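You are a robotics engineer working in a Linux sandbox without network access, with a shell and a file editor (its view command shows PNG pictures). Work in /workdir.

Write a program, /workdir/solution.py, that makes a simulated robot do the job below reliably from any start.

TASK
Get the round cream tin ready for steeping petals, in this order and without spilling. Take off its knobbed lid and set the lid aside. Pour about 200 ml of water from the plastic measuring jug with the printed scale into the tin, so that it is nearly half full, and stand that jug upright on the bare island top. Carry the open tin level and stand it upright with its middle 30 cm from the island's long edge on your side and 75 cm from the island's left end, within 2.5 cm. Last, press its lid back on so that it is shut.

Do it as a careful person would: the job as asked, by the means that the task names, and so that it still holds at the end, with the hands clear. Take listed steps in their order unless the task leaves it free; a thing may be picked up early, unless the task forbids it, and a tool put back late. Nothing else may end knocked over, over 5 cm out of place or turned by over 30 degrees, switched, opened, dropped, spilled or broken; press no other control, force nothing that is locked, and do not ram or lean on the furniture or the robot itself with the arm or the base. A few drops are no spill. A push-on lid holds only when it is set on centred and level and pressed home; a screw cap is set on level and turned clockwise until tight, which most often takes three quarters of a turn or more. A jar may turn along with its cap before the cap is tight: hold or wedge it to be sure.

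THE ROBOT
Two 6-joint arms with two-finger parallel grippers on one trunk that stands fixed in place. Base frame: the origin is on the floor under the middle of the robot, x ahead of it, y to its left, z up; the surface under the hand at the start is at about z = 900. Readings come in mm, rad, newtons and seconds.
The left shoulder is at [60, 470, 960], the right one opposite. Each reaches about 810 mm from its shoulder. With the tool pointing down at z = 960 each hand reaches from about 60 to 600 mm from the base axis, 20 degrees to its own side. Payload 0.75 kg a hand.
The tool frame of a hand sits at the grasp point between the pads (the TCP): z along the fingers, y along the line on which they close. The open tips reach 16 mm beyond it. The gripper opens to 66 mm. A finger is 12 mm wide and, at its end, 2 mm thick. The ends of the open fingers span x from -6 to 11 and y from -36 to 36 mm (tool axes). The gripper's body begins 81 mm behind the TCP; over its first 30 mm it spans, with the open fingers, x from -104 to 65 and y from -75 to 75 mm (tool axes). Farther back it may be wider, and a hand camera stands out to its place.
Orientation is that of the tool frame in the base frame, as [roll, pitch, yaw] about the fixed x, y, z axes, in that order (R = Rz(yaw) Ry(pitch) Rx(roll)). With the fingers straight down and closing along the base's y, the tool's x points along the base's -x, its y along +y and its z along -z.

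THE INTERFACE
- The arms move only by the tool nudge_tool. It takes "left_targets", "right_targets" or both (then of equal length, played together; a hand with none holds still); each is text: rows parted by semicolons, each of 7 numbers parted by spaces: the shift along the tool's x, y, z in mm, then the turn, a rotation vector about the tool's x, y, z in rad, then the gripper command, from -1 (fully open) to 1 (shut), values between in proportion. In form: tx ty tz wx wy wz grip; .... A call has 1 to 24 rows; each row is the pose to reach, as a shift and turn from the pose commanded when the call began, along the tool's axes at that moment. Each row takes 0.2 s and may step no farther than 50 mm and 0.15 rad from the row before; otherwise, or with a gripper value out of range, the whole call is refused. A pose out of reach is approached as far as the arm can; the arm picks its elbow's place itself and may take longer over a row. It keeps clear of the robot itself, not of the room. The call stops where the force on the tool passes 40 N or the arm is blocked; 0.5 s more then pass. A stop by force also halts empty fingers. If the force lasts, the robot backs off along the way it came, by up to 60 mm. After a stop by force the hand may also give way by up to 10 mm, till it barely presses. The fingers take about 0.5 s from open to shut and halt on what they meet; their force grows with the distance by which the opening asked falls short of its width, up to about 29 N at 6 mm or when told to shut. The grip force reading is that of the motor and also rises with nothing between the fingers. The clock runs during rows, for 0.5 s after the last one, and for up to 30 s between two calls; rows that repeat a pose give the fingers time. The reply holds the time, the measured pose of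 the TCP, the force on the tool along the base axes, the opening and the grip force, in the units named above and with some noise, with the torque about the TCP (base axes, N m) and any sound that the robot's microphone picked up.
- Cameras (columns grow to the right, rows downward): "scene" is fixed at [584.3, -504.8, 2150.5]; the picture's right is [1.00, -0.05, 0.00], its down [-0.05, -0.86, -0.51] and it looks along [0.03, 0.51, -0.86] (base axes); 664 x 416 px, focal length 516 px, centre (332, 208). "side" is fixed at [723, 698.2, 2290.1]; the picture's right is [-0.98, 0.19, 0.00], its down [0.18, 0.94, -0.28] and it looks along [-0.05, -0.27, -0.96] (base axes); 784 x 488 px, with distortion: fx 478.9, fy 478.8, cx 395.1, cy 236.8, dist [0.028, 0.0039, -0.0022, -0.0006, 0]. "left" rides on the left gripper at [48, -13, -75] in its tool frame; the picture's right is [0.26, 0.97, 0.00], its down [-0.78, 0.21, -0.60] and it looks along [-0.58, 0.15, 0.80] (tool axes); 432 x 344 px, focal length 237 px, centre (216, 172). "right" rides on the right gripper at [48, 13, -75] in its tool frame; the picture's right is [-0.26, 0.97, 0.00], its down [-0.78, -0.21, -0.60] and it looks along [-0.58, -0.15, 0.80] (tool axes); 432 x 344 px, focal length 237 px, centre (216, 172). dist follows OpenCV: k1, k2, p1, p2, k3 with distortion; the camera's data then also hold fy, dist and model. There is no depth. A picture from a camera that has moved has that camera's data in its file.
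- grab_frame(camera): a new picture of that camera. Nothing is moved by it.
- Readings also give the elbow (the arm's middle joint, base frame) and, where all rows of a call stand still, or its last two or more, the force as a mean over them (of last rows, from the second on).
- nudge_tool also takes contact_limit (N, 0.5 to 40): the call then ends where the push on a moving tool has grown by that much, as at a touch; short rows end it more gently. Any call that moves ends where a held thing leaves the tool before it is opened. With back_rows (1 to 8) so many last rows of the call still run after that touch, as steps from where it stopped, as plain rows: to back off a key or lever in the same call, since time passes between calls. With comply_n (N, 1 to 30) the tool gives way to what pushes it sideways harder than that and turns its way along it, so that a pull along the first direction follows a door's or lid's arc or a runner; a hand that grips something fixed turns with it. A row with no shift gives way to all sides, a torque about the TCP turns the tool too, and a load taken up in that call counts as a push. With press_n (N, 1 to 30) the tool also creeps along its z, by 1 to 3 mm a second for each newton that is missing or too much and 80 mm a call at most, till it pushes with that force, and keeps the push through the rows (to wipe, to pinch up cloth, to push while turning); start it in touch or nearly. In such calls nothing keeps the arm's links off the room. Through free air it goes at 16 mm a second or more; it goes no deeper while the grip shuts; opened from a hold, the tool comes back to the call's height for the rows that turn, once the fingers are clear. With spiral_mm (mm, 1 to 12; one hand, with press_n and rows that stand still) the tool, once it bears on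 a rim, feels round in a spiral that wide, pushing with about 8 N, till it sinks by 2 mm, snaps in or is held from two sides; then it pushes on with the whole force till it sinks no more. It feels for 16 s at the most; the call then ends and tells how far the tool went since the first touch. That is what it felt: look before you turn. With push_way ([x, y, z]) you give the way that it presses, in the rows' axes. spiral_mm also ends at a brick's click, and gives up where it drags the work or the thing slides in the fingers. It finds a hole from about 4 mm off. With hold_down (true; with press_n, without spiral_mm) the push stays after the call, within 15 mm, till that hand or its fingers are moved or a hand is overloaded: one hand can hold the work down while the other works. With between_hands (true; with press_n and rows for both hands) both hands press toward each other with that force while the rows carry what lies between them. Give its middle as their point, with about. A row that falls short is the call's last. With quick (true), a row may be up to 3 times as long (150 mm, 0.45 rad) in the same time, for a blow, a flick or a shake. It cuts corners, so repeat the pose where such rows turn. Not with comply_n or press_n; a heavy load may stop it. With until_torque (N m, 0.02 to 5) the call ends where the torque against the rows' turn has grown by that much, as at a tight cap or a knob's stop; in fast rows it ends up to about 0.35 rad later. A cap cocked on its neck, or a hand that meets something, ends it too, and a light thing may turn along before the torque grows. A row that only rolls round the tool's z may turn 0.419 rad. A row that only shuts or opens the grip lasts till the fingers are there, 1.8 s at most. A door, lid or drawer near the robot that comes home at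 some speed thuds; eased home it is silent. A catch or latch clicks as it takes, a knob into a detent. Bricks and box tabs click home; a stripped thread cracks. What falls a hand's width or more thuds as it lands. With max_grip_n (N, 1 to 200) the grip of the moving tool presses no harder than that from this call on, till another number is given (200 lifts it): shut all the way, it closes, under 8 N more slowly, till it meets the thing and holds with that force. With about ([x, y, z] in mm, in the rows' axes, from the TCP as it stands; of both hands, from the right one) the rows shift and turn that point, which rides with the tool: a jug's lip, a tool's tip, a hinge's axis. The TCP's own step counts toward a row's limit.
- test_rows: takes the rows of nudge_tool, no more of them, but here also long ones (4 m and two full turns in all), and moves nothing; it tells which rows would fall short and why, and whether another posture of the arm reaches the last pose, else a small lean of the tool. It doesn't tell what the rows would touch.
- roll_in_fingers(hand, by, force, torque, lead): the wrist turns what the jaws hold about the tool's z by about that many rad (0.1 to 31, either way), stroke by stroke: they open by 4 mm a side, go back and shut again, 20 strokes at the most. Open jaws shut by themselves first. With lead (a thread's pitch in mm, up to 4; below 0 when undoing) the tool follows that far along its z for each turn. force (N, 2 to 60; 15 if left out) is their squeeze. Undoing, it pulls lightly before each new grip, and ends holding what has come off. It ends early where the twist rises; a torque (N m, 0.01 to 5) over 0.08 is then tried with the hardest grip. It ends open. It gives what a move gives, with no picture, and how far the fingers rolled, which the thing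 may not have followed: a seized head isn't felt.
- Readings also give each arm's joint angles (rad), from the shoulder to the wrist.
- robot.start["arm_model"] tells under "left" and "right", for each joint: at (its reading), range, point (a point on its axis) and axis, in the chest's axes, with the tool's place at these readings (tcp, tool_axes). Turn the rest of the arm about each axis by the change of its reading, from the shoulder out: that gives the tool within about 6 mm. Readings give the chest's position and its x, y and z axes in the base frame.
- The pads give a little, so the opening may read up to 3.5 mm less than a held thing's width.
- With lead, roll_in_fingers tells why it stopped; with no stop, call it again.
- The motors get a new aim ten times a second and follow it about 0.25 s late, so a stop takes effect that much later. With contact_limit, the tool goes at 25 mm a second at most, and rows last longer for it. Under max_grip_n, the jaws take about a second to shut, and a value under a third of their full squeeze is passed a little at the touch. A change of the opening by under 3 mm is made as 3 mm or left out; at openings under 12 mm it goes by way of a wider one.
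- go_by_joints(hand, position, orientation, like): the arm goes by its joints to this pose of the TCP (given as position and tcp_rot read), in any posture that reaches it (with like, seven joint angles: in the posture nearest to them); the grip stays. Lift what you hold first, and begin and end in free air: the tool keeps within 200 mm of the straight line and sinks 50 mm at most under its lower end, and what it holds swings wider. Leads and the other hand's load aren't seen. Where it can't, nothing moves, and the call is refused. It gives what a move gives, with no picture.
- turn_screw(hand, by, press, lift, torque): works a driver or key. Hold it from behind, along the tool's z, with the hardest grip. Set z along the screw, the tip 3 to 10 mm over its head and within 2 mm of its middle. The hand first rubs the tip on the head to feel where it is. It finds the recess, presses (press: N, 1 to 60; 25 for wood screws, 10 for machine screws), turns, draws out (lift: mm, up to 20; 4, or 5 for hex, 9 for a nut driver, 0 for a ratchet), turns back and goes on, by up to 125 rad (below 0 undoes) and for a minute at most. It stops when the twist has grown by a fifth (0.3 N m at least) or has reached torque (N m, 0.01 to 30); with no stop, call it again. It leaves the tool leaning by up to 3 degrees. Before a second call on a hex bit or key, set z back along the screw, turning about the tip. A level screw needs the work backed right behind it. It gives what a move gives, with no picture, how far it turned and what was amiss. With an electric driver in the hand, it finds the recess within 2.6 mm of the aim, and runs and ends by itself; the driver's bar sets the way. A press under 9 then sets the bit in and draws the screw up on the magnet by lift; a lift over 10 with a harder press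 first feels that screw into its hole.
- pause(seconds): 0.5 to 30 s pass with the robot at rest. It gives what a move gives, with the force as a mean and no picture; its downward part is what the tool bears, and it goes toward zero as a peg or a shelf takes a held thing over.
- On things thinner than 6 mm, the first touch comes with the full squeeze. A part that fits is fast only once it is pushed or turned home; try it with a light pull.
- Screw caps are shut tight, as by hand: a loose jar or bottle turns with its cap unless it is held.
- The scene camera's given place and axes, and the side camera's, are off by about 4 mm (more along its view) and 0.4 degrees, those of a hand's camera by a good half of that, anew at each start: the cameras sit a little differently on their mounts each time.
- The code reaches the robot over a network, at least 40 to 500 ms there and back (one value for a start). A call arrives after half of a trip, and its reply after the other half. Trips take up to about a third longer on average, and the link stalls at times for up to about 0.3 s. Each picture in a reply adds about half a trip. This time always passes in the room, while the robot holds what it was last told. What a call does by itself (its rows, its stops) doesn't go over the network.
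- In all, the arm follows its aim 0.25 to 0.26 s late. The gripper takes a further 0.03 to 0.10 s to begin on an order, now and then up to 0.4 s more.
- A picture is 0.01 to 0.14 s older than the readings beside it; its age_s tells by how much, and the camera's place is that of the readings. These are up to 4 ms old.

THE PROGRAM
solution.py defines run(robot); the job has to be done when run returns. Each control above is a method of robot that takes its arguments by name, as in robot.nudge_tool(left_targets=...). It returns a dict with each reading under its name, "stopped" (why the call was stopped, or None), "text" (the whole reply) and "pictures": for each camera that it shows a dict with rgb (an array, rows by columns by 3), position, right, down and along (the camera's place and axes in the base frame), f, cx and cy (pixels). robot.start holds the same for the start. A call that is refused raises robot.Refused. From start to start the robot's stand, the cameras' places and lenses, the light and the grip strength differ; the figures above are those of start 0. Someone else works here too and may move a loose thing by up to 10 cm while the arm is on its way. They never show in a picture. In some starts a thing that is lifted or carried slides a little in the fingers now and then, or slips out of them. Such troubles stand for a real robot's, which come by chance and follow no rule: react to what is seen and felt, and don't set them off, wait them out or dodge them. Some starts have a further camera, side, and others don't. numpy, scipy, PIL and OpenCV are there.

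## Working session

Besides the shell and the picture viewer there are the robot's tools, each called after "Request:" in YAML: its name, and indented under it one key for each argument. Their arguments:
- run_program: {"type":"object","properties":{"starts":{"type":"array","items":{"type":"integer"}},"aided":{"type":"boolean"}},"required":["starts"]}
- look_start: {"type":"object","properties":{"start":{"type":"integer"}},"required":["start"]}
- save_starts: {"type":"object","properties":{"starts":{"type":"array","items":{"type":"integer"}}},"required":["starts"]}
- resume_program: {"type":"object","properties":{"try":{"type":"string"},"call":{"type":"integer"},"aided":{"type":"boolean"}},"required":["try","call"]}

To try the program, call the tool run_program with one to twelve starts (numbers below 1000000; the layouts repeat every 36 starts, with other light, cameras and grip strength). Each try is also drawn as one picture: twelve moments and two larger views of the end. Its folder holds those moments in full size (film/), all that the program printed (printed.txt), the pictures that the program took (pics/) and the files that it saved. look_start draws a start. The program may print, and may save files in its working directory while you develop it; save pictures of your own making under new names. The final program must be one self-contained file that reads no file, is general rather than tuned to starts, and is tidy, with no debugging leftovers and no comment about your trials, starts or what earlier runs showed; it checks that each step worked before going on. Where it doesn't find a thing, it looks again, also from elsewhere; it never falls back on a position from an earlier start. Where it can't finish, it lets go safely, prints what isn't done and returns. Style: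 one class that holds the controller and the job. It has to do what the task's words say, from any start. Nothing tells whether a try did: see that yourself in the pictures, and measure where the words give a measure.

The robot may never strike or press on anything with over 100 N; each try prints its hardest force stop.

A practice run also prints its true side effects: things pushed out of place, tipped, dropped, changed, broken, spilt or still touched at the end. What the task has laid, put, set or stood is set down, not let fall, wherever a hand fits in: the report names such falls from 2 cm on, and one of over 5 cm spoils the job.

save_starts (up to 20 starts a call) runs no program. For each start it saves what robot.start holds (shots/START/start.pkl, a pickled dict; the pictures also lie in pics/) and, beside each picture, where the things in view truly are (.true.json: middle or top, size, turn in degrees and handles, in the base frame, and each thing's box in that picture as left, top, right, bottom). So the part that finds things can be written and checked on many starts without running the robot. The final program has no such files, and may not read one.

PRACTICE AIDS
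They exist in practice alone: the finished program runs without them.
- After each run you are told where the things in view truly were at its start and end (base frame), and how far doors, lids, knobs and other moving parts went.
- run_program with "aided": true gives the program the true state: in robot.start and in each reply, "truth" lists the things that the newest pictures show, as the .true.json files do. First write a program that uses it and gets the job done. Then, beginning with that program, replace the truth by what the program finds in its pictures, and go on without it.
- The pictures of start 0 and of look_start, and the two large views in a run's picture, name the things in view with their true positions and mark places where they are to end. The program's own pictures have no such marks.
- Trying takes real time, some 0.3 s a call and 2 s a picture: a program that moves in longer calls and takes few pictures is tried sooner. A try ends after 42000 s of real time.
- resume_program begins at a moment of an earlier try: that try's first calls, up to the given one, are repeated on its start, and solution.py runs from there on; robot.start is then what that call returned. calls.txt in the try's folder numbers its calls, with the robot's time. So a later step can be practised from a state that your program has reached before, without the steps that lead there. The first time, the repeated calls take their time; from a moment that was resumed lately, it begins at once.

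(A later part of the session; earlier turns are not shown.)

```bash
cd /workdir && cat src/c_move.py
```

```text
    def group(self, name):
        """The names of a thing and of what is joined to it, the carrier first."""
        return ["tin", "lid"] if name in ("tin", "lid") and self.mount["lid"][0] == "tin" else [name]

    def fits(self, view, name, least=GOOD_FIT):
        """Take in a picture if it shows a thing about where it is thought to be."""
        before = self.snapshot()
        quality = self.fit(view, self.group(name))
        change = self.x - before[0]
        if quality > least and change @ np.linalg.solve(before[1] + 1e-9 * np.eye(len(change)), change) < 40:
            return True
        self.restore(before)
        return False

    def spots(self, view, name, low, high):
        """Take in a picture if it shows a standing thing within a rectangle."""
        before = self.snapshot()
        if self.search(view, self.group(name), low, high) > GOOD_FIT:
            return True
        self.restore(before)
        return False

    def sees(self, view, name):
        """As fits, but the thing may have been moved a little on the island top."""
        near = self.place(name)[:2]
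        return self.fits(view, name, SURE_FIT) or self.spots(view, name, near - 140, near + 140)

    def find(self, hand, name):
        """Look for a standing thing with the fixed cameras, then from over the island."""
        if any(self.spots(self.picture(camera), name, *WORK_AREA) for camera in self.fixed):
            return
        for y in self.arms[hand].points[1, 1] * np.array([0.4, -0.1, 0.9, -0.5]):
            middle = np.array([450, y, TABLE])
            if self.look(hand, middle + ring(130, 0), elevations=(70, 55), distances=(430,)):
                views = (self.picture(camera) for camera in (hand, *self.fixed))
                if any(self.spots(view, name, *WORK_AREA) for view in views):
                    return
        raise RuntimeError(f"the {name} was not found")

    def study(self, hand, name, sides=(0,), elevation=55, distance=250):
        """Look at a standing thing from some sides, which also calibrates the arm; give the last picture."""
        sides, misses = list(sides), 0
        while misses < 5:
            side, planned = sides[0] + 12 * misses * (-1) ** misses, self.place(name)
            points = np.vstack([apply(self.where(part), body)[::5] for part in self.group(name)
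                                for body in SHAPES[part].bodies])
            if not self.look(hand, points, side + np.array([0, -15, 15, -side]), (elevation, 45), (distance, distance + 70)):
                break
            view = self.picture(hand)
            if not self.sees(view, name):
                self.find(hand, name)
            elif np.linalg.norm(self.place(name) - planned) < 25:
                sides.pop(0)
                if not sides:
                    return view
                continue
            misses += 1
        raise RuntimeError(f"the {name} could not be made out from near by")

    # -------------------------------------------------------------- moving

    def setup_motion(self):
        self.aim = dict(self.q)
        self.home = dict(self.q)
        self.grip = dict.fromkeys(HANDS, -1.0)
        self.held = dict.fromkeys(HANDS)
        self.refuge = {}
        self.lag = {hand: LAG.copy() for hand in HANDS}
        self.sounds = ""

    def call(self, control, **arguments):
        before = self.q
        self.take_readings(getattr(self.robot, control)(**arguments))
        self.sounds += " ".join(line for line in self.reply["text"].splitlines() if line.startswith("heard"))
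        for hand in HANDS:
            slot, kept = self.slot[hand + " play"], np.exp(-np.abs(self.q[hand] - before[hand]).max() / 0.3)
            self.x[slot] *= kept
            self.P[slot] *= kept
            self.P[:, slot] *= kept
            self.doubt(hand + " play", PLAY * np.sqrt(1 - kept * kept))

    def rest(self, hand):
        """Command the pose that the arm has, so that the command is known again."""
        self.aim[hand] = self.q[hand]
        self.call("go_by_joints", hand=hand, position=self.reply[hand + "_position"],
                  orientation=self.reply[hand + "_tcp_rot"], like=self.reply[hand + "_joint angles"])

    def send(self, hand, aims, **options):
        """Command a series of joint angles as rows; tell whether all of them ran."""
        arm, steps = self.arms[hand], [self.aim[hand]]
        for aim in aims:
            distance, angle = gap(forward(arm, steps[-1])[0], forward(arm, aim)[0])
            steps += list(np.linspace(steps[-1], aim, 2 + int(max(distance / 45, angle / 0.135)))[1:])
        for first in range(1, len(steps), 24):
            batch, back = steps[first:first + 24], inverse(forward(arm, self.aim[hand])[0])
            rows = [back @ forward(arm, aim)[0] for aim in batch]
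            text = "; ".join(" ".join(f"{v:.4f}" for v in (*T[:3, 3], *rotvec(T[:3, :3]), self.grip[hand])) for T in rows)
            self.call("nudge_tool", **{hand + "_targets": text}, **options)
            self.aim[hand] = batch[-1]
            if self.reply["stopped"] or "out of reach" in self.reply["text"]:
                self.rest(hand)
                return False
        return True

    def load(self, hand, q):
        """The torques in N m that the gripper's weight and the held thing's put on the joints."""
        T, joints, axes = forward(self.arms[hand], q)
        levers = apply(T, [0, 0, -120]) - joints
        if self.held[hand]:
            levers += MASS[self.held[hand]] * (apply(T @ self.in_hand(hand), 40 * UP) - joints)
        return np.sum(np.cross(levers, -0.00981 * UP) * axes, 1)

    def follow(self, hand, path, hold=1, touching=False):
        """Run through true joint angles, leading each joint by the lag of its friction."""
        path = np.vstack([self.q[hand], np.array(path) - self.joint_error(hand)])
        lead, way = np.tile(self.aim[hand] - path[0], (len(path), 1)), np.full(6, -1)
        loads = [self.load(hand, q) for q in path]
        for k, joint in itertools.product(range(len(path)), range(6)):
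            ahead = path[k:, joint] - path[k, joint]
            ahead = ahead[np.abs(ahead) > 0.15 * DEG]
            if len(ahead):
                way[joint] = ahead[0] > 0
                lead[k:, joint] = self.lag[hand][way[joint], joint] + SAG[way[joint], joint] * loads[k][joint]
        aims = np.where(way < 0, path[0], path) + lead
        done = self.send(hand, [*aims, *[aims[-1]] * hold])
        self.note(hand, path, way, touching, done)
        if done and not touching:
            for joint in np.flatnonzero((way >= 0) & (np.ptp(path[-6:], axis=0) > 0.4 * DEG)):
                miss = path[-1, joint] - self.q[hand][joint]
                self.lag[hand][way[joint], joint] += 0.4 * np.clip(miss, -0.5 * DEG, 0.5 * DEG)
        return done

    def note(self, *_):
        pass

    def true_angles(self, hand):
        return self.q[hand] + self.joint_error(hand)

    def joint_path(self, hand, poses, q):
        """Joint angles along a series of tool poses, or None if one is out of reach."""
        path = []
        for T in poses:
            q = solve(self.arms[hand], T, q)
            if q is None:
                return None
            path.append(q)
        return path

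    def trace(self, hand, poses, **options):
        path = self.joint_path(hand, poses, self.true_angles(hand))
        if path is None:
            raise RuntimeError(f"the {hand} hand can't reach {np.round(poses[-1][:3, 3])}")
        done = self.follow(hand, path, **options)
        if self.held[hand] and not self.holds(hand):
            raise RuntimeError(f"the {self.held[hand]} slipped out of the fingers")
        return done

    def go(self, hand, target, pace=15.0, **options):
        """Move in a straight line, by at most pace mm a row."""
        here = self.where(hand)
        distance, angle = gap(here, target)
        count = 1 + int(1.5 * max(distance, 200 * angle) / pace)
        return self.trace(hand, [between(here, target, part) for part in eased(count)], **options)

    def settle(self, hand, target, tolerance):
        for _ in range(3):
            if gap(self.where(hand), target)[0] > tolerance:
                self.go(hand, target, 6)

    def posture(self, hand, target):
        """Joint angles for a pose with the elbow up and the wrist bent, or None."""
        arm, seed = self.arms[hand], self.home[hand].copy()
        seed[[0, 3]] = heading(target[:3, 3] - arm.points[1]), 0
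        axes = forward(arm, seed)[0][:3, :3].T @ target[:3, :3]
        seed[5] = (seed[5] + np.arctan2(axes[1, 0] - axes[0, 1], axes[0, 0] + axes[1, 1]) + np.pi) % (2 * np.pi) - np.pi
        q = solve(arm, target, np.clip(seed, *arm.range.T))
        fine = q is not None and q[4] > 0.3 and abs(q[3]) < 2.6 and np.abs(q[:, None] - arm.range).min() > 0.12
        return q if fine else None

    def arm_balls(self, hand, q):
        """Balls (x, y, z, radius) that cover an arm, its hand and what that holds."""
        T, joints, _ = forward(self.arms[hand], q)
        forearm = np.c_[np.linspace(joints[2], joints[4], 5), np.full(5, 45)]
        balls = [np.c_[apply(T, HAND_BALLS[:, :3]), HAND_BALLS[:, 3]], forearm]
        if self.held[hand]:
            balls.append(self.thing_balls(self.held[hand], T @ self.in_hand(hand)))
        return np.vstack(balls)

    @staticmethod
    def thing_balls(name, T):
        return np.c_[apply(T, BALLS[name][:, :3]), BALLS[name][:, 3]]

    def obstacles(self, hand, but=()):
        other = HANDS[hand == "left"]
        things = [name for name in BALLS if name in self.mount and name not in (*but, *self.held.values())]
        return np.vstack([self.arm_balls(other, self.true_angles(other))]
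                         + [self.thing_balls(name, self.where(name)) for name in things])

    def clearance(self, hand, q, obstacles):
        """The arm's least distance from obstacles and from the clutter on the island."""
        balls = self.arm_balls(hand, q)
        apart = np.linalg.norm(balls[:, None, :3] - obstacles[:, :3], axis=2) - balls[:, 3:] - obstacles[:, 3]
        return min(apart.min(), (balls[:, 2] - balls[:, 3]).min() - TABLE - 60)

    def travel(self, hand, goal):
        """Swing the arm to these joint angles, over whatever is in the way."""
        arm, obstacles = self.arms[hand], self.obstacles(hand)
        for _ in range(2):
            start, routes = self.true_angles(hand), []
            wanted = min(25, *(self.clearance(hand, q, obstacles) - 3 for q in (start, goal)))
            for rise, back in ((0, 0), (60, 0), (120, 0), (80, 80), (180, 60), (100, 160)):
                stops = [start, goal]
                if rise:
                    ends = [forward(arm, q)[0] for q in stops]
                    vias = [solve(arm, pose(rise * UP - back * direction(q[0])) @ T, q) for T, q in zip(ends, stops)]
                    if any(via is None for via in vias):
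                        continue
                    stops = [start, *vias, goal]
                lengths = np.r_[0, np.cumsum(np.abs(np.diff(stops, axis=0)) @ [500, 450, 350, 100, 150, 120] + 1)]
                along = eased(2 + int(lengths[-1] / 40)) * lengths[-1]
                path = np.transpose([np.interp(along, lengths, joint) for joint in np.transpose(stops)])
                routes.append((min(self.clearance(hand, q, obstacles) for q in path), path))
                if routes[-1][0] >= wanted:
                    break
            if self.follow(hand, max(routes, key=lambda route: route[0])[1]):
                return
        raise RuntimeError(f"the {hand} arm is blocked")

    def park(self, hand):
        shoulder = self.arms[hand].points[1]
        azimuth = -np.sign(shoulder[1]) * 30 * DEG
        self.travel(hand, self.posture(hand, pose(shoulder + 300 * direction(azimuth) + 220 * UP, pointing(azimuth, 0.2))))

    def look(self, hand, points, sides=(0, -25, 25), elevations=(55,), distances=(250,), avoid=None):
        """Bring a hand's camera to see some points; sides are counted from the shoulder's."""
        middle = (points.min(0) + points.max(0)) / 2
        toward = heading(self.arms[hand].points[1] - middle)
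        obstacles = self.obstacles(hand) if avoid is None else np.vstack([self.obstacles(hand), avoid])
        view, mount = self.open_view[hand], self.mount[hand + " camera"][1]
        options = []
        for rank, (distance, elevation, side) in enumerate(itertools.product(distances, elevations, sides)):
            ray = -direction(toward + side * DEG, elevation * DEG)
            across = unit(np.cross(ray, UP))
            for spin in np.arange(0, 360, 20) * DEG:
                axes = np.c_[across, np.cross(ray, across), ray] @ turn(spin * UP) @ turn([-0.25, 0, 0])
                camera = pose(middle - distance * ray, axes)
                hidden = 1 - sample(view.free, project(view, apply(inverse(camera), points))[None]).mean()
                tool = camera @ inverse(mount)
                options.append((10 * hidden + 0.1 * rank + 0.3 * gap(tool, self.where(hand))[1], tool))
        for _, tool in sorted(options, key=lambda option: option[0])[:120]:
            q = self.posture(hand, tool)
            if q is not None and self.clearance(hand, q, obstacles) > 20:
                self.grip[hand] = -1.0
                self.travel(hand, q)
                return True
        return False

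    # ------------------------------------------------------------- gripping

    def fingers(self, hand, opening):
        """Set the opening in mm, 0 to grip; tell the width that comes of it."""
        self.grip[hand] = 1 - opening / 33
        self.send(hand, [self.aim[hand]] * 4)
        return self.reply[hand + "_width"]

    def in_hand(self, hand):
        return inverse(self.where(hand)) @ self.where(self.held[hand])

    def tool_for(self, hand, T):
        """The tool pose at which the held thing has this pose."""
        return T @ inverse(self.in_hand(hand))

    def pick(self, hand, name, grasp):
        """Grip a thing, with a fresh look at it before each part of the way in."""
        opening, thinnest, thickest = GRIPS[name]
        for _ in range(3):
            q = self.posture(hand, grasp() @ pose([0, 0, -80]))
            if q is None:
                raise RuntimeError(f"the {name} is out of the {hand} hand's reach")
            self.travel(hand, q)
            for back in (35, 0):
                if not self.fits(self.picture(hand), name, FAIR_FIT if name == "jug" else GOOD_FIT):
                    break
                self.grip[hand] = 1 - opening / 33
                target = grasp() @ pose([0, 0, -back])
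                self.go(hand, target, 10)
                self.settle(hand, target, 2.5 if back else 3.5)
            else:
                if thinnest < self.fingers(hand, 0) < thickest:
                    self.held[hand], self.refuge[name] = name, self.where(name)
                    self.put(name, hand, self.in_hand(hand), [3] * 3 + [3 * DEG] * 3)
                    return
                self.fingers(hand, opening)
            self.draw_back(hand)
            self.study(hand, name)
        raise RuntimeError(f"the {name} could not be gripped")

    def holds(self, hand):
        return self.reply[hand + "_width"] > 2

    def check_grip(self, hand, cameras):
        """See how the held thing lies in the fingers now; tell whether any camera showed it."""
        name, shown = self.held[hand], False
        self.doubt(name, [1] * 3 + [1 * DEG] * 3)
        for camera in cameras:
            view, before = self.picture(camera), self.snapshot()
            for slide in (0, 6):
                self.doubt(name, [slide] * 3 + [slide * DEG] * 3)
                if self.fits(view, name):
                    shown = True
                    break
            else:
                self.restore(before)
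        return shown

    def carry(self, hand, T, pace, cameras=(), **options):
        """Bring the held thing to a pose, and look at it there."""
        self.go(hand, self.tool_for(hand, T), pace, **options)
        if cameras:
            self.check_grip(hand, cameras)

    def release(self, hand):
        """Open the fingers, note where their thing has come to rest and draw the hand back."""
        name, self.held[hand] = self.held[hand], None
        T, spread = self.where(name), 5 if self.holds(hand) else 15
        if name == "lid" and np.linalg.norm((T[:3, 3] - self.place("tin"))[:2]) < 45:
            self.put("lid", "tin", lifted(LID_SEAT, 6), [spread, spread, 6, 6 * DEG, 6 * DEG, 0])
        else:
            self.stand(name, T, spread, spread * DEG * (name == "jug"))
        self.fingers(hand, GRIPS[name][0])
        self.draw_back(hand)

    def draw_back(self, hand):
        """Take an empty hand back along its fingers, and up over the things."""
        here = self.where(hand)
        back = here @ pose([0, 0, -55])
        above = lifted(back, max(TABLE + 170 - back[2, 3], 0))
        self.trace(hand, [between(here, back, part) for part in eased(6)] + [between(back, above, part) for part in eased(5)])

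    def set_down(self, hand, T):
        self.carry(hand, lifted(T, 12), 10)
        self.carry(hand, lifted(T, -4), 5, touching=True)
        self.release(hand)

    def let_go(self):
        """Empty the hands: a held thing is righted and stood on a safe place."""
        for hand in HANDS:
            name = self.held[hand]
            try:
                if name and self.holds(hand):
                    here, refuge = self.where(name), self.refuge[name]
                    height = max(here[2, 3] - refuge[2, 3], 10)
                    self.carry(hand, lifted(upright(here[:3, 3], heading(here[:3, 0])), height + 10), 12)
                    self.carry(hand, lifted(refuge, height), 12, [hand, *self.fixed])
                    self.set_down(hand, refuge)
            except RuntimeError as trouble:
                print(trouble)
            if self.held[hand]:
                self.release(hand)
```

```bash
cd /workdir && cat src/d_job.py
```

```text
    # ---------------------------------------------------------- the island

    def bare_map(self, view, reference=None):
        """A view from above, 4 mm a pixel: its points, which are seen, and which look like bare top."""
        x, y = np.meshgrid(np.arange(0, 800, 4.0), np.arange(-500, 1600, 4.0), indexing="ij")
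        points = np.dstack([x, y, np.full(x.shape, TABLE)])
        local = apply(inverse(self.where(view.camera)), points)
        pixels = project(view, local)
        seen = (sample(view.free, pixels) > 0.99) & (local[..., 2] > 50) & (np.linalg.norm(local, axis=2) < 750)
        colour = np.log(sample(cv2.GaussianBlur(view.rgb, None, 1.0), pixels) + 10)
        if reference is None:
            away = np.linalg.norm(points - self.place("tin"), axis=2)
            reference = np.median(colour[seen & (away > 80) & (away < 170)], 0)
        colour -= reference
        brightness = colour.mean(2)
        bare = seen & (np.abs(colour - brightness[..., None]).max(2) < 0.07) & (brightness > -0.6) & (brightness < 0.3)
        return Record(points=points, seen=seen, bare=bare, reference=reference)

    @staticmethod
    def border(top, within, azimuth):
        """The line across a direction at which bare top ends: its score and its distance."""
        along = ((top.points[within] @ direction(azimuth) + 2000) / 4).astype(int)
        count, bare = (np.convolve(np.bincount(along, w, 1100), np.ones(8)) for w in (None, top.bare[within]))
        share = bare / (count + 80)
        scores = (share[:-8] - share[8:]) * np.sqrt(np.minimum(count[:-8], count[8:]))
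        return scores.max(), 4 * (scores.argmax() + 1) - 2000.0

    def measure_island(self):
        """Follow the near edge from the tin to the left end, and note the bare top on the way."""
        self.tops, spot, yaw, reference = [], self.place("tin") + [-60, 140, 0], 0.0, None
        for _ in range(5):
            if not self.look("left", spot + ring(130, 0), (180, 150, -150, 0, 40, -40, 90, -90), (80,), (380,)):
                break
            view = self.picture("left")
            top = self.bare_map(view, reference)
            reference = top.reference
            self.tops.append(top)
            near = top.seen & (top.points[..., 0] < spot[0] + 60)
            (score, edge), yaw = max((self.border(top, near, a + np.pi), a) for a in np.arange(-15, 15, 0.5) * DEG)
            inward = top.points @ direction(yaw) + edge
            ending, end = self.border(top, top.seen & (inward > 10) & (inward < 230), yaw + np.pi / 2)
            self.trace_note = (score, edge, yaw, ending, end)
            if score > 8 and ending > 10:
                self.stand("island", upright(turn(yaw * UP) @ [-edge, end, 0], yaw), 8, 1.5 * DEG)
                if self.fits(view, "island"):
                    beside_goal = apply(self.where("island"), GOAL * [0, 1, 0] + ring(90, 0))
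                    if self.look("left", beside_goal, (0, 30, -30, 60, -60, 180), (80,), (300,)):
                        self.fits(self.picture("left"), "island")
                    return
            spot = spot + 300 * direction(yaw + np.pi / 2)
        raise RuntimeError("the island's near left corner was not found")

    def goal(self):
        return apply(self.where("island"), GOAL)

    def free_spot(self, near, shunned):
        """A bare place near a point, well away from some others."""
        points = self.tops[0].points
        bare = np.any([top.bare for top in self.tops], 0)
        room = 4 * cv2.distanceTransform(bare.astype(np.uint8), cv2.DIST_L2, 5)
        cost = np.linalg.norm(points - near, axis=2) + 20 * np.maximum(75 - room, 0)
        for point in shunned:
            cost += 10 * np.maximum(200 - np.linalg.norm(points - point, axis=2), 0)
        return points.reshape(-1, 3)[cost.argmin()]

    # -------------------------------------------------------------- the job

    def lean_for(self, *points):
        """How far the left tool has to lean to reach all of these points."""
        farthest = max(np.linalg.norm((point - self.arms["left"].points[1])[:2]) for point in points)
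        return np.interp(farthest, [540, 615, 680, 740], [25, 36, 48, 60]) * DEG

    def from_above(self, point, lean):
        """The left tool at a point, leaning away from the shoulder, or aside of that to keep the wrist bent."""
        for swing in np.arange(0, 61, 10) * DEG:
            T = pose(point, pointing(heading(point - self.arms["left"].points[1]) - swing, lean))
            q = self.posture("left", T)
            if q is not None and q[4] > 28 * DEG:
                break
        return T

    def turned_like_arm(self, point):
        """The upright pose at a point for the round thing in the left hand, turned to suit the arm."""
        fingers = inverse(self.in_hand("left"))[:3, 2]
        tool = self.from_above(np.r_[point[:2], TABLE + 40], np.arccos(-fingers[2]))
        return upright(point, heading(tool[:3, 2]) - heading(fingers))

    def pick_lid(self, lean):
        self.pick("left", "lid", lambda: self.from_above(apply(self.where("lid"), KNOB), lean) @ pose([0, 0, -5.5]))

    def survey(self):
        self.open_view = {hand: self.view_of(hand, self.robot.start["pictures"][hand]) for hand in HANDS}
        for hand in HANDS:
            self.rest(hand)
        self.put("lid", "tin", LID_SEAT, [0] * 6)
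        self.find("left", "tin")
        self.find("right", "jug")
        self.study("left", "tin", (0, 45, -45), 50)
        self.measure_island()

    def take_off_lid(self):
        tin = self.place("tin")
        self.pick_lid(self.lean_for(tin))
        tin = self.place("tin")
        spot = self.free_spot(tin + [-30, 230, 0], [*np.linspace(tin, self.goal(), 5), self.place("jug")])
        self.refuge["lid"] = self.turned_like_arm(spot)
        self.go("left", lifted(self.where("left"), 45), 6)
        self.check_grip("left", ["left"])
        beside = self.turned_like_arm(tin + 120 * unit(spot - tin))
        self.carry("left", lifted(beside, self.place("lid")[2] - TABLE), 15)
        self.carry("left", lifted(self.turned_like_arm(spot), 30), 15, ["left"])
        self.set_down("left", self.turned_like_arm(spot))
        self.stand("tin", self.where("tin"), 4)
        self.study("left", "lid")

    def handle_grasp(self):
        """The right tool round the jug's handle, from the side that is nearer to the robot."""
        jug = self.where("jug")
        side = np.sign(apply(inverse(jug), [0, jug[1, 3], TABLE])[1])
        return jug @ pose([-95.5, 2 * side, 92], pointing(-side * 90 * DEG, 70 * DEG))

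    def pouring_pose(self, azimuth, tipped):
        """The tipped jug with its spout toward the tin, as low as tin and island allow."""
        R, tin = turn(azimuth * UP) @ turn([0, tipped, 0]), self.place("tin")
        back = np.interp(tipped / DEG, [0, 25, 45, 60], [85, 60, 26, 16])
        T = pose(tin - back * direction(azimuth) - R @ SPOUT, R)
        skin = apply(T, JUG_SKIN) - tin
        floor = np.interp(np.linalg.norm(skin[:, :2], axis=1), [54, 66], [TIN_HEIGHT + 16, 28])
        return lifted(T, (floor - skin[:, 2]).max())

    def plan_pour(self):
        """The way for the spout to point that keeps wrist and elbow well bent, and the arm's path."""
        jug, grasp = lifted(self.where("jug"), 30), self.handle_grasp()
        grip, q, plans = inverse(self.where("jug")) @ grasp, self.posture("right", grasp), []
        if q is None:
            raise RuntimeError("the jug's handle is out of reach")
        for swing in np.arange(0, 91, 7.5) * DEG:
            azimuth = heading(self.place("tin") - self.arms["right"].points[1]) + swing
            poses = [between(jug, self.pouring_pose(azimuth, 0), part) for part in np.arange(0, 1, 0.2)]
            poses += [self.pouring_pose(azimuth, tipped) for tipped in np.arange(0, 91, 15) * DEG]
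            path = self.joint_path("right", [T @ grip for T in poses], q)
            if path:
                bend = min(np.min(path, 0)[[2, 4]] * [0.7, 1])
                plans.append((min(bend, 40 * DEG) - 0.1 * abs(azimuth - heading(jug[:3, 0])), bend, azimuth, path))
        _, bend, azimuth, path = max(plans, key=lambda plan: plan[0], default=(0, 0, None, None))
        return (azimuth, path) if bend > 17 * DEG else None

    def tip(self, azimuth, to, pace, hold=1):
        """Tip the jug about its spout, by at most pace degrees a row."""
        now, here = self.tipped(), self.where("right")
        parts = eased(1 + int(1.5 * abs(to - now) / DEG / pace))
        start = self.tool_for("right", self.pouring_pose(azimuth, now))
        poses = [between(here @ inverse(start), np.eye(4), min(1, 2 * part))
                 @ self.tool_for("right", self.pouring_pose(azimuth, now + part * (to - now))) for part in parts]
        if not self.trace("right", poses, hold=hold):
            raise RuntimeError("the right arm was stopped while it tipped the jug")

    def tipped(self):
        R = self.where("jug")
        return np.arctan2(-R[2, 0], R[2, 2])

    def gauge_tin(self, view):
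        """The ml in the tin, read from the edge of the water; 0 where there is too little to tell."""
        heights = np.arange(68, 8, -0.5)
        T = inverse(self.where(view.camera)) @ self.where("tin")
        level, step = water_line(wall_strip(view, T, lambda z: 0 * z + TIN_RADIUS - 0.6, 45 * DEG, heights), heights)
        self.trace_note = (level, step)
        return (level - TIN_FLOOR) * TIN_ML_PER_MM if step > 0.035 else 0.0

    def gauge_jug(self, view):
        """The ml in the standing jug, read from the edge of its water."""
        heights = np.arange(110, 10, -0.5)
        strip = wall_strip(view, inverse(self.where(view.camera)) @ self.where("jug"), jug_radius, 30 * DEG, heights)
        level, step = water_line(strip, heights)
        self.trace_note = (level, step)
        return jug_holds(0, level + 1)

    def post_watch(self, azimuth, path):
        """Put the left camera where it sees into the tin and is out of the jug's way."""
        swept = np.vstack([self.arm_balls("right", q) for q in path]
                          + [self.thing_balls("jug", self.pouring_pose(azimuth, a * DEG)) for a in (0, 40, 80)])
        tin = apply(self.where("tin"), SHAPES["tin"].bodies[0][::4])
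        lip = apply(self.pouring_pose(azimuth, 65 * DEG), SHAPES["jug"].rims[0][::4])
        side = (azimuth - heading(self.arms["left"].points[1] - self.place("tin"))) / DEG
        if not self.look("left", np.vstack([tin, lip]), side + np.array([60, 45, 30, -60, 15]), (50,), (260, 290), swept):
            raise RuntimeError("the left camera can't be brought to watch the tin")

    def watch(self, jug=True):
        """Follow tin and jug in a new picture; tell the ml in the tin."""
        view = self.picture("left")
        self.doubt("left play", 0.3 * PLAY)
        if not self.fits(view, "tin"):
            raise RuntimeError("the tin is no longer where it stood")
        if jug:
            self.doubt("jug", [0.7] * 3 + [0.3 * DEG] * 3)
            self.fits(view, "jug")
        return self.gauge_tin(view)

    def pour(self):
        self.study("right", "tin", (0,), 55, 280)
        filled = self.gauge_jug(self.study("right", "jug", (60, -30, 20), 62, 290))
        plan = self.plan_pour()
        if not plan:
            shoulder = self.arms["right"].points[1]
            nearer = self.place("tin") + 90 * unit(shoulder - self.place("tin"))
            self.move_tin(self.free_spot(nearer, [self.place("lid"), self.place("jug")]))
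            raise RuntimeError("the tin stood too far off for pouring")
        azimuth = plan[0]
        self.post_watch(*plan)
        poured = self.watch(jug=False)
        if poured > ENOUGH_ML:
            return
        self.pick("right", "jug", self.handle_grasp)
        self.checkpoint("jug gripped")
        self.go("right", lifted(self.where("right"), 45), 8)
        self.doubt("jug", [4] * 3 + [5 * DEG] * 3)
        self.check_grip("right", self.fixed)
        self.watch(jug=False)
        self.carry("right", self.pouring_pose(azimuth, 0), 12)
        onset = tip_that_leaves(filled)
        self.tip(azimuth, max(onset - 20 * DEG, 0), 5)
        self.watch(jug=False)
        self.check_grip("right", ["left", *self.fixed])
        self.tip(azimuth, onset - 6 * DEG, 4)
        self.watch()
        left = filled
        while poured < ENOUGH_ML and self.tipped() < 95 * DEG and not DRY:
            portion = min(70, 0.85 * (WANTED_ML - poured))
            self.tip(azimuth, max(tip_that_leaves(left - portion), self.tipped() + 0.5 * DEG), 2, hold=10)
            poured = self.watch()
            left = jug_holds(self.tipped())
        self.tip(azimuth, self.tipped() - 12 * DEG, 6, hold=4)
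        self.tip(azimuth, 0, 6)
        stood = self.refuge["jug"]
        self.carry("right", lifted(stood, 30), 12, self.fixed)
        self.set_down("right", stood)
        self.gauge_jug(self.study("right", "jug", (20,), 62, 290))
        self.park("right")
        if self.watch(jug=False) < ENOUGH_ML - 15 and not DRY:
            raise RuntimeError("there is too little water in the tin")

    def wall_grasp(self, lean):
        """The left tool astride the tin's wall, on the side away from the other arm."""
        rim = self.place("tin") + TIN_HEIGHT * UP
        tool = self.from_above(rim + TIN_RADIUS * direction(heading(rim - self.arms["left"].points[1]) + np.pi / 2), lean)
        ahead = direction(heading(tool[:3, 2]))
        crossing = rim + (TIN_RADIUS - 0.5) * np.cross(UP, ahead) - 15 * np.sin(lean) * ahead
        return pose(crossing + 15 * tool[:3, 2], tool[:3, :3])

    def move_tin(self, point):
        lean = self.lean_for(self.place("tin"), point)
        self.pick("left", "tin", lambda: self.wall_grasp(lean))
        self.go("left", lifted(self.where("left"), 32), 6)
        self.check_grip("left", ["left"])
        start = self.place("tin")
        for part in (0.5, 1):
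            self.carry("left", lifted(self.turned_like_arm(start + part * (point - start)), 25), 12, ["left"])
        self.set_down("left", self.turned_like_arm(point))
        self.study("left", "tin")

    def off_goal(self):
        return np.linalg.norm(self.place("tin") - self.goal())

    def carry_tin(self):
        for _ in range(3):
            if self.off_goal() < 10:
                return
            self.move_tin(self.goal())
        raise RuntimeError("the tin does not come to stand on its place")

    def over_tin(self, height):
        return lifted(self.turned_like_arm(self.place("tin")), TIN_HEIGHT + height)

    def shut_tin(self):
        if self.off_goal() > 16:
            self.carry_tin()
        self.pick_lid(self.lean_for(self.place("tin"), self.place("lid")))
        self.go("left", lifted(self.where("left"), 30), 8)
        self.check_grip("left", ["left"])
        tin, lid = self.place("tin"), self.place("lid")
        if np.linalg.norm((lid - tin)[:2]) > 120:
            self.carry("left", lifted(self.turned_like_arm(tin + 120 * unit((lid - tin) * [1, 1, 0])), 105), 15)
        self.carry("left", self.over_tin(25), 15)
        points = apply(self.where("tin"), lathe((50, 0), (50, 125)))
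        self.look("right", points, (0, -15, 15, -30, 30), (30, 40), (290, 340))
        for height in (20, 14):
            if not self.sees(self.picture("right"), "tin") or self.off_goal() > 16:
                raise RuntimeError("the tin is no longer on its place")
            self.check_grip("left", ["right", "left"])
            self.carry("left", self.over_tin(height), 6)
        self.checkpoint("hover")
        self.hook_lid()

    def checkpoint(self, name):
        pass

    def hook_lid(self):
        rim = self.over_tin(0)
        near = direction(heading(self.arms["left"].points[1] - self.place("tin")))
        self.sounds = ""
        for offset, lean, height in ((6, 7, 11), (6, 7, 1), (-4, 7, 0), (-3, 0, -7), (-3, 0, -16)):
            T = pose(rim[:3, 3] + offset * near + height * UP, turn(lean * DEG * np.cross(UP, near)) @ rim[:3, :3])
            self.carry("left", T, 4, touching=height < 5)
        down = -self.where("left")[2, :3]
        self.call("nudge_tool", left_targets="; ".join(["0 0 0 0 0 0 1"] * 12), press_n=25, push_way=down.tolist())
        self.rest("left")
        self.stand("tin", self.where("tin"), 5)
        self.release("left")
        seen = self.sees(self.picture("right"), "tin")
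        seat = inverse(self.where("tin") @ LID_SEAT) @ self.where("lid")
        self.trace_note = (seen, seat[:3, 3], tilt(seat) / DEG, self.sounds, self.off_goal())
        if not seen or seat[2, 3] > 2.5 or tilt(seat) > 2.5 * DEG:
            raise RuntimeError("the lid is not home")

    def work(self):
        """Do the steps in their order; after a trouble, let go and begin that step anew."""
        steps = [(self.survey, "find the things"), (self.take_off_lid, "take off the lid"),
                 (self.pour, "pour the water"), (self.carry_tin, "carry the tin to its place"),
                 (self.shut_tin, "shut the tin")][self.first:]
        failures = 0
        while steps and failures < 4:
            try:
                self.checkpoint(steps[0][0].__name__ + "+" * failures)
                steps[0][0]()
                steps, failures = steps[1:], 0
            except (RuntimeError, self.robot.Refused) as trouble:
                print(f"trouble: {trouble}")
                failures += 1
                self.let_go()
        for hand in HANDS:
            self.park(hand)
        print("not done: " + ", ".join(what for _, what in steps) if steps else "done")
```

```bash
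cd /workdir && cat src/harness.py && cat ld.py sm.py tools.py && ls runs | tail -30 && ls shots | wc -l
```

```text
# ======================= dev harness =======================
import sys, pickle, traceback, time, glob, os
_print=print
def print(*a):
    with open('log.txt','a') as f: _print(*a,file=f)
    if str(a[0]).startswith(('BRIEF','Traceback','not done','done','offsets')) or 'Error' in str(a[0]): _print(*a)
np.set_printoptions(precision=1, suppress=True, linewidth=170)
def overlay(j,view,names,size=300):
    im=view.rgb[:,:,::-1].astype(np.uint8)
    e=j.model_edges(view,names) if all(n in j.mount for n in names) else Record(pixels=[])
    if not len(e.pixels): lo=np.zeros(2); sc=size/max(im.shape[:2])
    else:
        lo=e.pixels.min(0)-12; hi=e.pixels.max(0)+12; sc=size/(hi-lo).max()
    im=cv2.warpAffine(im,np.array([[sc,0,-lo[0]*sc],[0,sc,-lo[1]*sc]]),(size,size),flags=cv2.INTER_CUBIC)
    if len(e.pixels):
        o,s=edge_peaks(view,e,3); g=(s*np.exp(-.5*(o/.7)**2)).max(1)
        for p,k in zip((e.pixels-lo)*sc,g): cv2.circle(im,(int(p[0]*16),int(p[1]*16)),18,(0,200,0) if k>.4 else(255,0,255),-1,cv2.LINE_AA,4)
    return im
class Spy:
    def __init__(s,robot): s.robot=robot; s.start=robot.start; s.Refused=robot.Refused; s.n=0; s.truth={}; s.log=[]; s.keep(robot.start)
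    def keep(s,rep):
        for t in rep.get('truth') or []: s.truth[t['name']]=(s.n,t)
    def __getattr__(s,name):
        def f(**kw):
            s.n+=1; rep=getattr(s.robot,name)(**kw); s.keep(rep); s.log.append((name,kw,rep))
            if 'text' in rep:
                ex=[l for l in rep['text'].split('\n') if l.startswith('heard') or 'out of reach' in l]
                if rep.get('stopped') or ex: print(f'  !! call {s.n} {name}',rep.get('stopped'),ex)
            return rep
        return f
TN={'tin':('petal tin',[0,0,40]),'lid':('lid',[0,0,21]),'jug':('measuring jug',[-15,0,72.5])}
class Dev(TinJob):
    def __init__(s,robot):
        s.seen=0; s.moves=[]; s.states={}; s.sights=[]; s.brief=[]; s.first=0; super().__init__(robot)
    def state(s): return pickle.dumps({k:v for k,v in s.__dict__.items() if k not in('robot','states','moves','sights','tops','open_view')})
    def checkpoint(s,name):
        n=max(i+1 for i,l in enumerate(s.robot.log) if l[0]!='grab_frame')+s.robot.n-len(s.robot.log) if s.robot.log else 0
        s.states[name]=(n,s.state()); print(f'== {name} call {n} t={s.reply["time_s"]}')
    def vs(s,name):
        if name not in TN or name not in s.mount: return ''
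        n,t=s.robot.truth.get(TN[name][0],(-9,None)); T=s.where(name); c=apply(T,TN[name][1])
        return f'{name} {c} tilt {tilt(T)/DEG:.1f}'+(f' yaw {heading(T[:3,0])/DEG:.0f}' if name=='jug' else '')+(f' ERR {c-t["centre"]} tilt {t["tilt"]}' if n==s.robot.n else '')
    def tell(s,kind,view,names,ok,before):
        s.seen+=1; print(f'  #{s.seen} c{s.robot.n} {kind} {view.camera[:-7]} {"ok" if ok else "NO"} q={s.quality:.2f} shown={s.shown:.2f}',s.vs(names[0]))
        im=s.over; cv2.putText(im,f'{s.seen} {view.camera[:-7]} {"ok" if ok else "NO"} {s.quality:.2f}',(4,16),0,.55,(0,255,255) if ok else (0,0,255),2); cv2.imwrite(f'o{s.seen:03d}.jpg',im)
        s.sights.append((s.seen,s.robot.n,kind,view.camera[:-7],names,before))
    def snap(s,view,names,q):
        s.quality=q; s.over=overlay(s,view,names); s.shown=s.model_edges(view,names).shown if all(n in s.mount for n in names) else 0; return q
    def fit(s,view,names): return s.snap(view,names,super().fit(view,names))
    def search(s,view,names,*a): return s.snap(view,names,super().search(view,names,*a))
    def lite(s): return pickle.dumps({k:getattr(s,k) for k in('x','P','mount','q','reply','held')})
    def fits(s,view,name,*a,**k): b=s.lite(); names=s.group(name); ok=super().fits(view,name,*a,**k); s.tell('fit',view,names,ok,b); return ok
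    def spots(s,view,name,*a): b=s.lite(); names=s.group(name); ok=super().spots(view,name,*a); s.tell('search',view,names,ok,b); return ok
    def follow(s,hand,path,*a,**k):
        r=super().follow(hand,path,*a,**k); T=forward(s.arms[hand],path[-1])[0]; H=s.where(hand)
        print(f'c{s.robot.n} {hand} {H[:3,3]} err {H[:3,3]-T[:3,3]} {gap(H,T)[1]/DEG:.1f}deg F {np.array(s.reply[hand+"_force"])} w {s.reply[hand+"_width"]}'); return r
    def note(s,hand,path,way,touching,done): s.moves.append((hand,path,way.copy(),touching,done,s.aim[hand],s.q[hand],s.held[hand]))
    def fingers(s,hand,o): w=super().fingers(hand,o); print(f'c{s.robot.n} fingers {hand} {o} -> {w}'); return w
    def gauge_tin(s,*a): r=super().gauge_tin(*a); print(f'  TIN {r:.0f} ml level {s.trace_note[0]} step {s.trace_note[1]:.3f} tipped {s.tipped()/DEG:.1f} spout',apply(s.where('jug'),SPOUT)-s.place('tin')); s.brief.append(f'{r:.0f}'); return r
    def gauge_jug(s,*a): r=super().gauge_jug(*a); print(f'  JUG {r:.0f} ml level {s.trace_note[0]} step {s.trace_note[1]:.3f}'); s.brief.append(f'jug{r:.0f}'); return r
    def plan_pour(s): r=super().plan_pour(); print('  PLAN',r and (r[0]/DEG,np.min(r[1],0)/DEG,np.max(r[1],0)/DEG)); return r
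    def hook_lid(s):
        try: super().hook_lid()
        finally: print('  SEAT',s.trace_note)
    def let_go(s): s.brief.append('LETGO:'+str(sys.exc_info()[1])); super().let_go()
    def border(s,*a): return TinJob.border(*a)
    def bare_map(s,view,*a):
        t=super().bare_map(view,*a); cv2.imwrite(f'top{s.robot.n}.png',(t.seen*90+t.bare*160).astype(np.uint8)); return t
    def measure_island(s):
        try: super().measure_island()
        finally: print('  ISLAND',s.trace_note)
        print('  corner',s.place('island'),heading(s.where('island')[:3,0])/DEG,'goal',s.goal())
RESUME=None
DRY=False
def run(robot):
    spy=Spy(robot)
    if RESUME:
        d=pickle.load(open(glob.glob(f'/workdir/runs/{RESUME[0]}*/dev.pkl')[0],'rb')); now=robot.start; spy.start=d['start']; j=Dev(spy)
        spy.n,st=d['states'][RESUME[1]]; j.__dict__.update(pickle.loads(st)); j.take_readings(now); j.tops=d['tops']; j.open_view=d['open_view']
    else: j=Dev(spy)
    t0=time.time()
    try:
        if RESUME: RESUME[2](j)
        else: j.work()
    except Exception: print(traceback.format_exc()[-900:])
    finally:
        print('offsets',j.x[j.slot['left']]/DEG,j.x[j.slot['right']]/DEG,'real',round(time.time()-t0))
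        print('BRIEF',' '.join(j.brief))
        pickle.dump(dict(start=spy.start,states=j.states,moves=j.moves,sights=j.sights,tops=getattr(j,'tops',None),open_view=getattr(j,'open_view',None),log=spy.log,first=spy.n-len(spy.log)),open('dev.pkl','wb'))
import pickle,glob,sys,types,numpy as np
src=''.join(open('/workdir/src/'+f).read() for f in('a_geo.py','const.py','b_est.py','c_move.py','d_job.py','harness.py'))
exec(compile(src,'sol','exec'),globals())
print=_print
class Fake:
    Refused=Exception
    def __init__(s,st): s.start=st
__all__=[k for k in globals() if not k.startswith("_")]+["dev","at","sight"]
def dev(run,start=None):
    return pickle.load(open(glob.glob(f'/workdir/runs/{run}_start{"*" if start is None else start}/dev.pkl')[0],'rb'))
def at(d,name):
    j=TinJob(Fake(d['start'])); j.__dict__.update(pickle.loads(d['states'][name][1])); j.tops=d['tops']; j.open_view=d['open_view']; return j
def sight(d,k):
    n,call,kind,cam,names,b=[s for s in d['sights'] if s[0]==k][0]
    j=TinJob(Fake(d['start'])); j.__dict__.update(pickle.loads(b)); j.tops=d['tops']; j.open_view=d['open_view']
    rep=d['log'][call-1-d['first']][2]
    return j,j.view_of(cam,rep['pictures'][cam]),names,{t['name']:t for t in rep.get('truth') or []}
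from ld import *
import sys
run=sys.argv[1]
for f in sorted(glob.glob(f'runs/{run}_start*'),key=lambda f:int(f.split('start')[1])):
    s=int(f.split('start')[1]); d=dev(run,s); tr=[]; goal=None
    for i,(n,kw,rep) in enumerate(d['log']):
        for t in rep.get('truth') or []:
            if t['name']=='petal tin': tr.append((i+1,np.array(t['centre'][:2]),t['tilt']))
            if t['name']=='island top': goal=np.array(t['centre'][:2] if 'centre' in t else t['top'][:2])+[-160,-150]
    h=d['states']['hover'][0]; j=at(d,'hover')
    est=j.place('tin')[:2]; true=[p for i,p,_ in tr if i<=h][-1]
    print(s,'goal est err (tin frame)',(j.goal()[:2]-est)-(goal-true),'set err',est-j.goal()[:2],'hook drag',tr[-1][1]-true,'final',tr[-1][1]-goal,'max tilt',max(t for _,_,t in tr),'hook',[(i-h,(p-true).astype(int).tolist()) for i,p,_ in tr if h<i<=h+6])
import pickle,json,glob,sys
exec(open('/workdir/dev/base.py').read()); exec(open('/workdir/dev/kin.py').read())
def load(run):
    return pickle.load(open(glob.glob(f'/workdir/runs/{run}*/log.pkl')[0],'rb'))
def pics(log,cam):
    out=[];last=None
    for tag,rep,cmd in log:
        if 'left_position' in rep: last=rep
        if cam in rep.get('pictures',{}): out.append((rep['pictures'][cam],last,rep.get('truth'),tag))
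    return out
def proj(c,P):
    X=(np.asarray(P,float)-c['position'])@np.array([c['right'],c['down'],c['along']]).T
    x=X[...,0]/X[...,2]; y=X[...,1]/X[...,2]
    if 'dist' in c:
        k1,k2,p1,p2,k3=c['dist']; r2=x*x+y*y; g=1+r2*(k1+r2*(k2+r2*k3))
        x,y=x*g+2*p1*x*y+p2*(r2+2*x*x), y*g+p1*(r2+2*y*y)+2*p2*x*y
    return np.stack([c['cx']+c['f']*x,c['cy']+c.get('fy',c['f'])*y],-1)
def circ(c,r,n=72):
    a=np.linspace(0,2*np.pi,n); return np.array(c,float)+r*np.c_[np.cos(a),np.sin(a),0*a]
def canvas(c,sc=2):
    return cv2.resize(c['rgb'][:,:,::-1].copy(),None,fx=sc,fy=sc,interpolation=cv2.INTER_CUBIC)
def draw(im,uv,sc=2,col=(0,255,0),dots=False,off=0.0):
    uv=np.clip(np.nan_to_num(np.asarray(uv)),-2000,2000)
    pts=np.round(((uv+off+.5)*sc-.5)*16).astype(np.int32)
    if dots:
        for p in pts.reshape(-1,2): cv2.circle(im,(int(p[0]),int(p[1])),16,col,-1,cv2.LINE_AA,4)
    else: cv2.polylines(im,[pts],False,col,1,cv2.LINE_AA,4)
def sheet(ims,cols,out='/workdir/v/s.png'):
    H=max(i.shape[0] for i in ims); W=max(i.shape[1] for i in ims)
    ims=[cv2.copyMakeBorder(i,0,H-i.shape[0],0,W-i.shape[1],0) for i in ims]
    while len(ims)%cols: ims.append(ims[0]*0)
    cv2.imwrite(out,np.vstack([np.hstack(ims[i:i+cols]) for i in range(0,len(ims),cols)]))
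def start(n): return pickle.load(open(f'/workdir/shots/{n}/start.pkl','rb'))
def truths(n):
    T={}
    for f in glob.glob(f'/workdir/shots/{n}/pics/*.true.json'):
        for t in json.load(open(f))['things']: T.setdefault(t['name'],t)
    return T
003_start0
004_start0
004_start2
005_start0
006_start0
007_start0
008_start0
009_start0
010_start0
011_start0
012_start0
013_start0
014_start0
015_start1
015_start3
015_start4
015_start5
016_start10
016_start11
016_start4
016_start5
016_start6
016_start7
016_start8
016_start9
40
```

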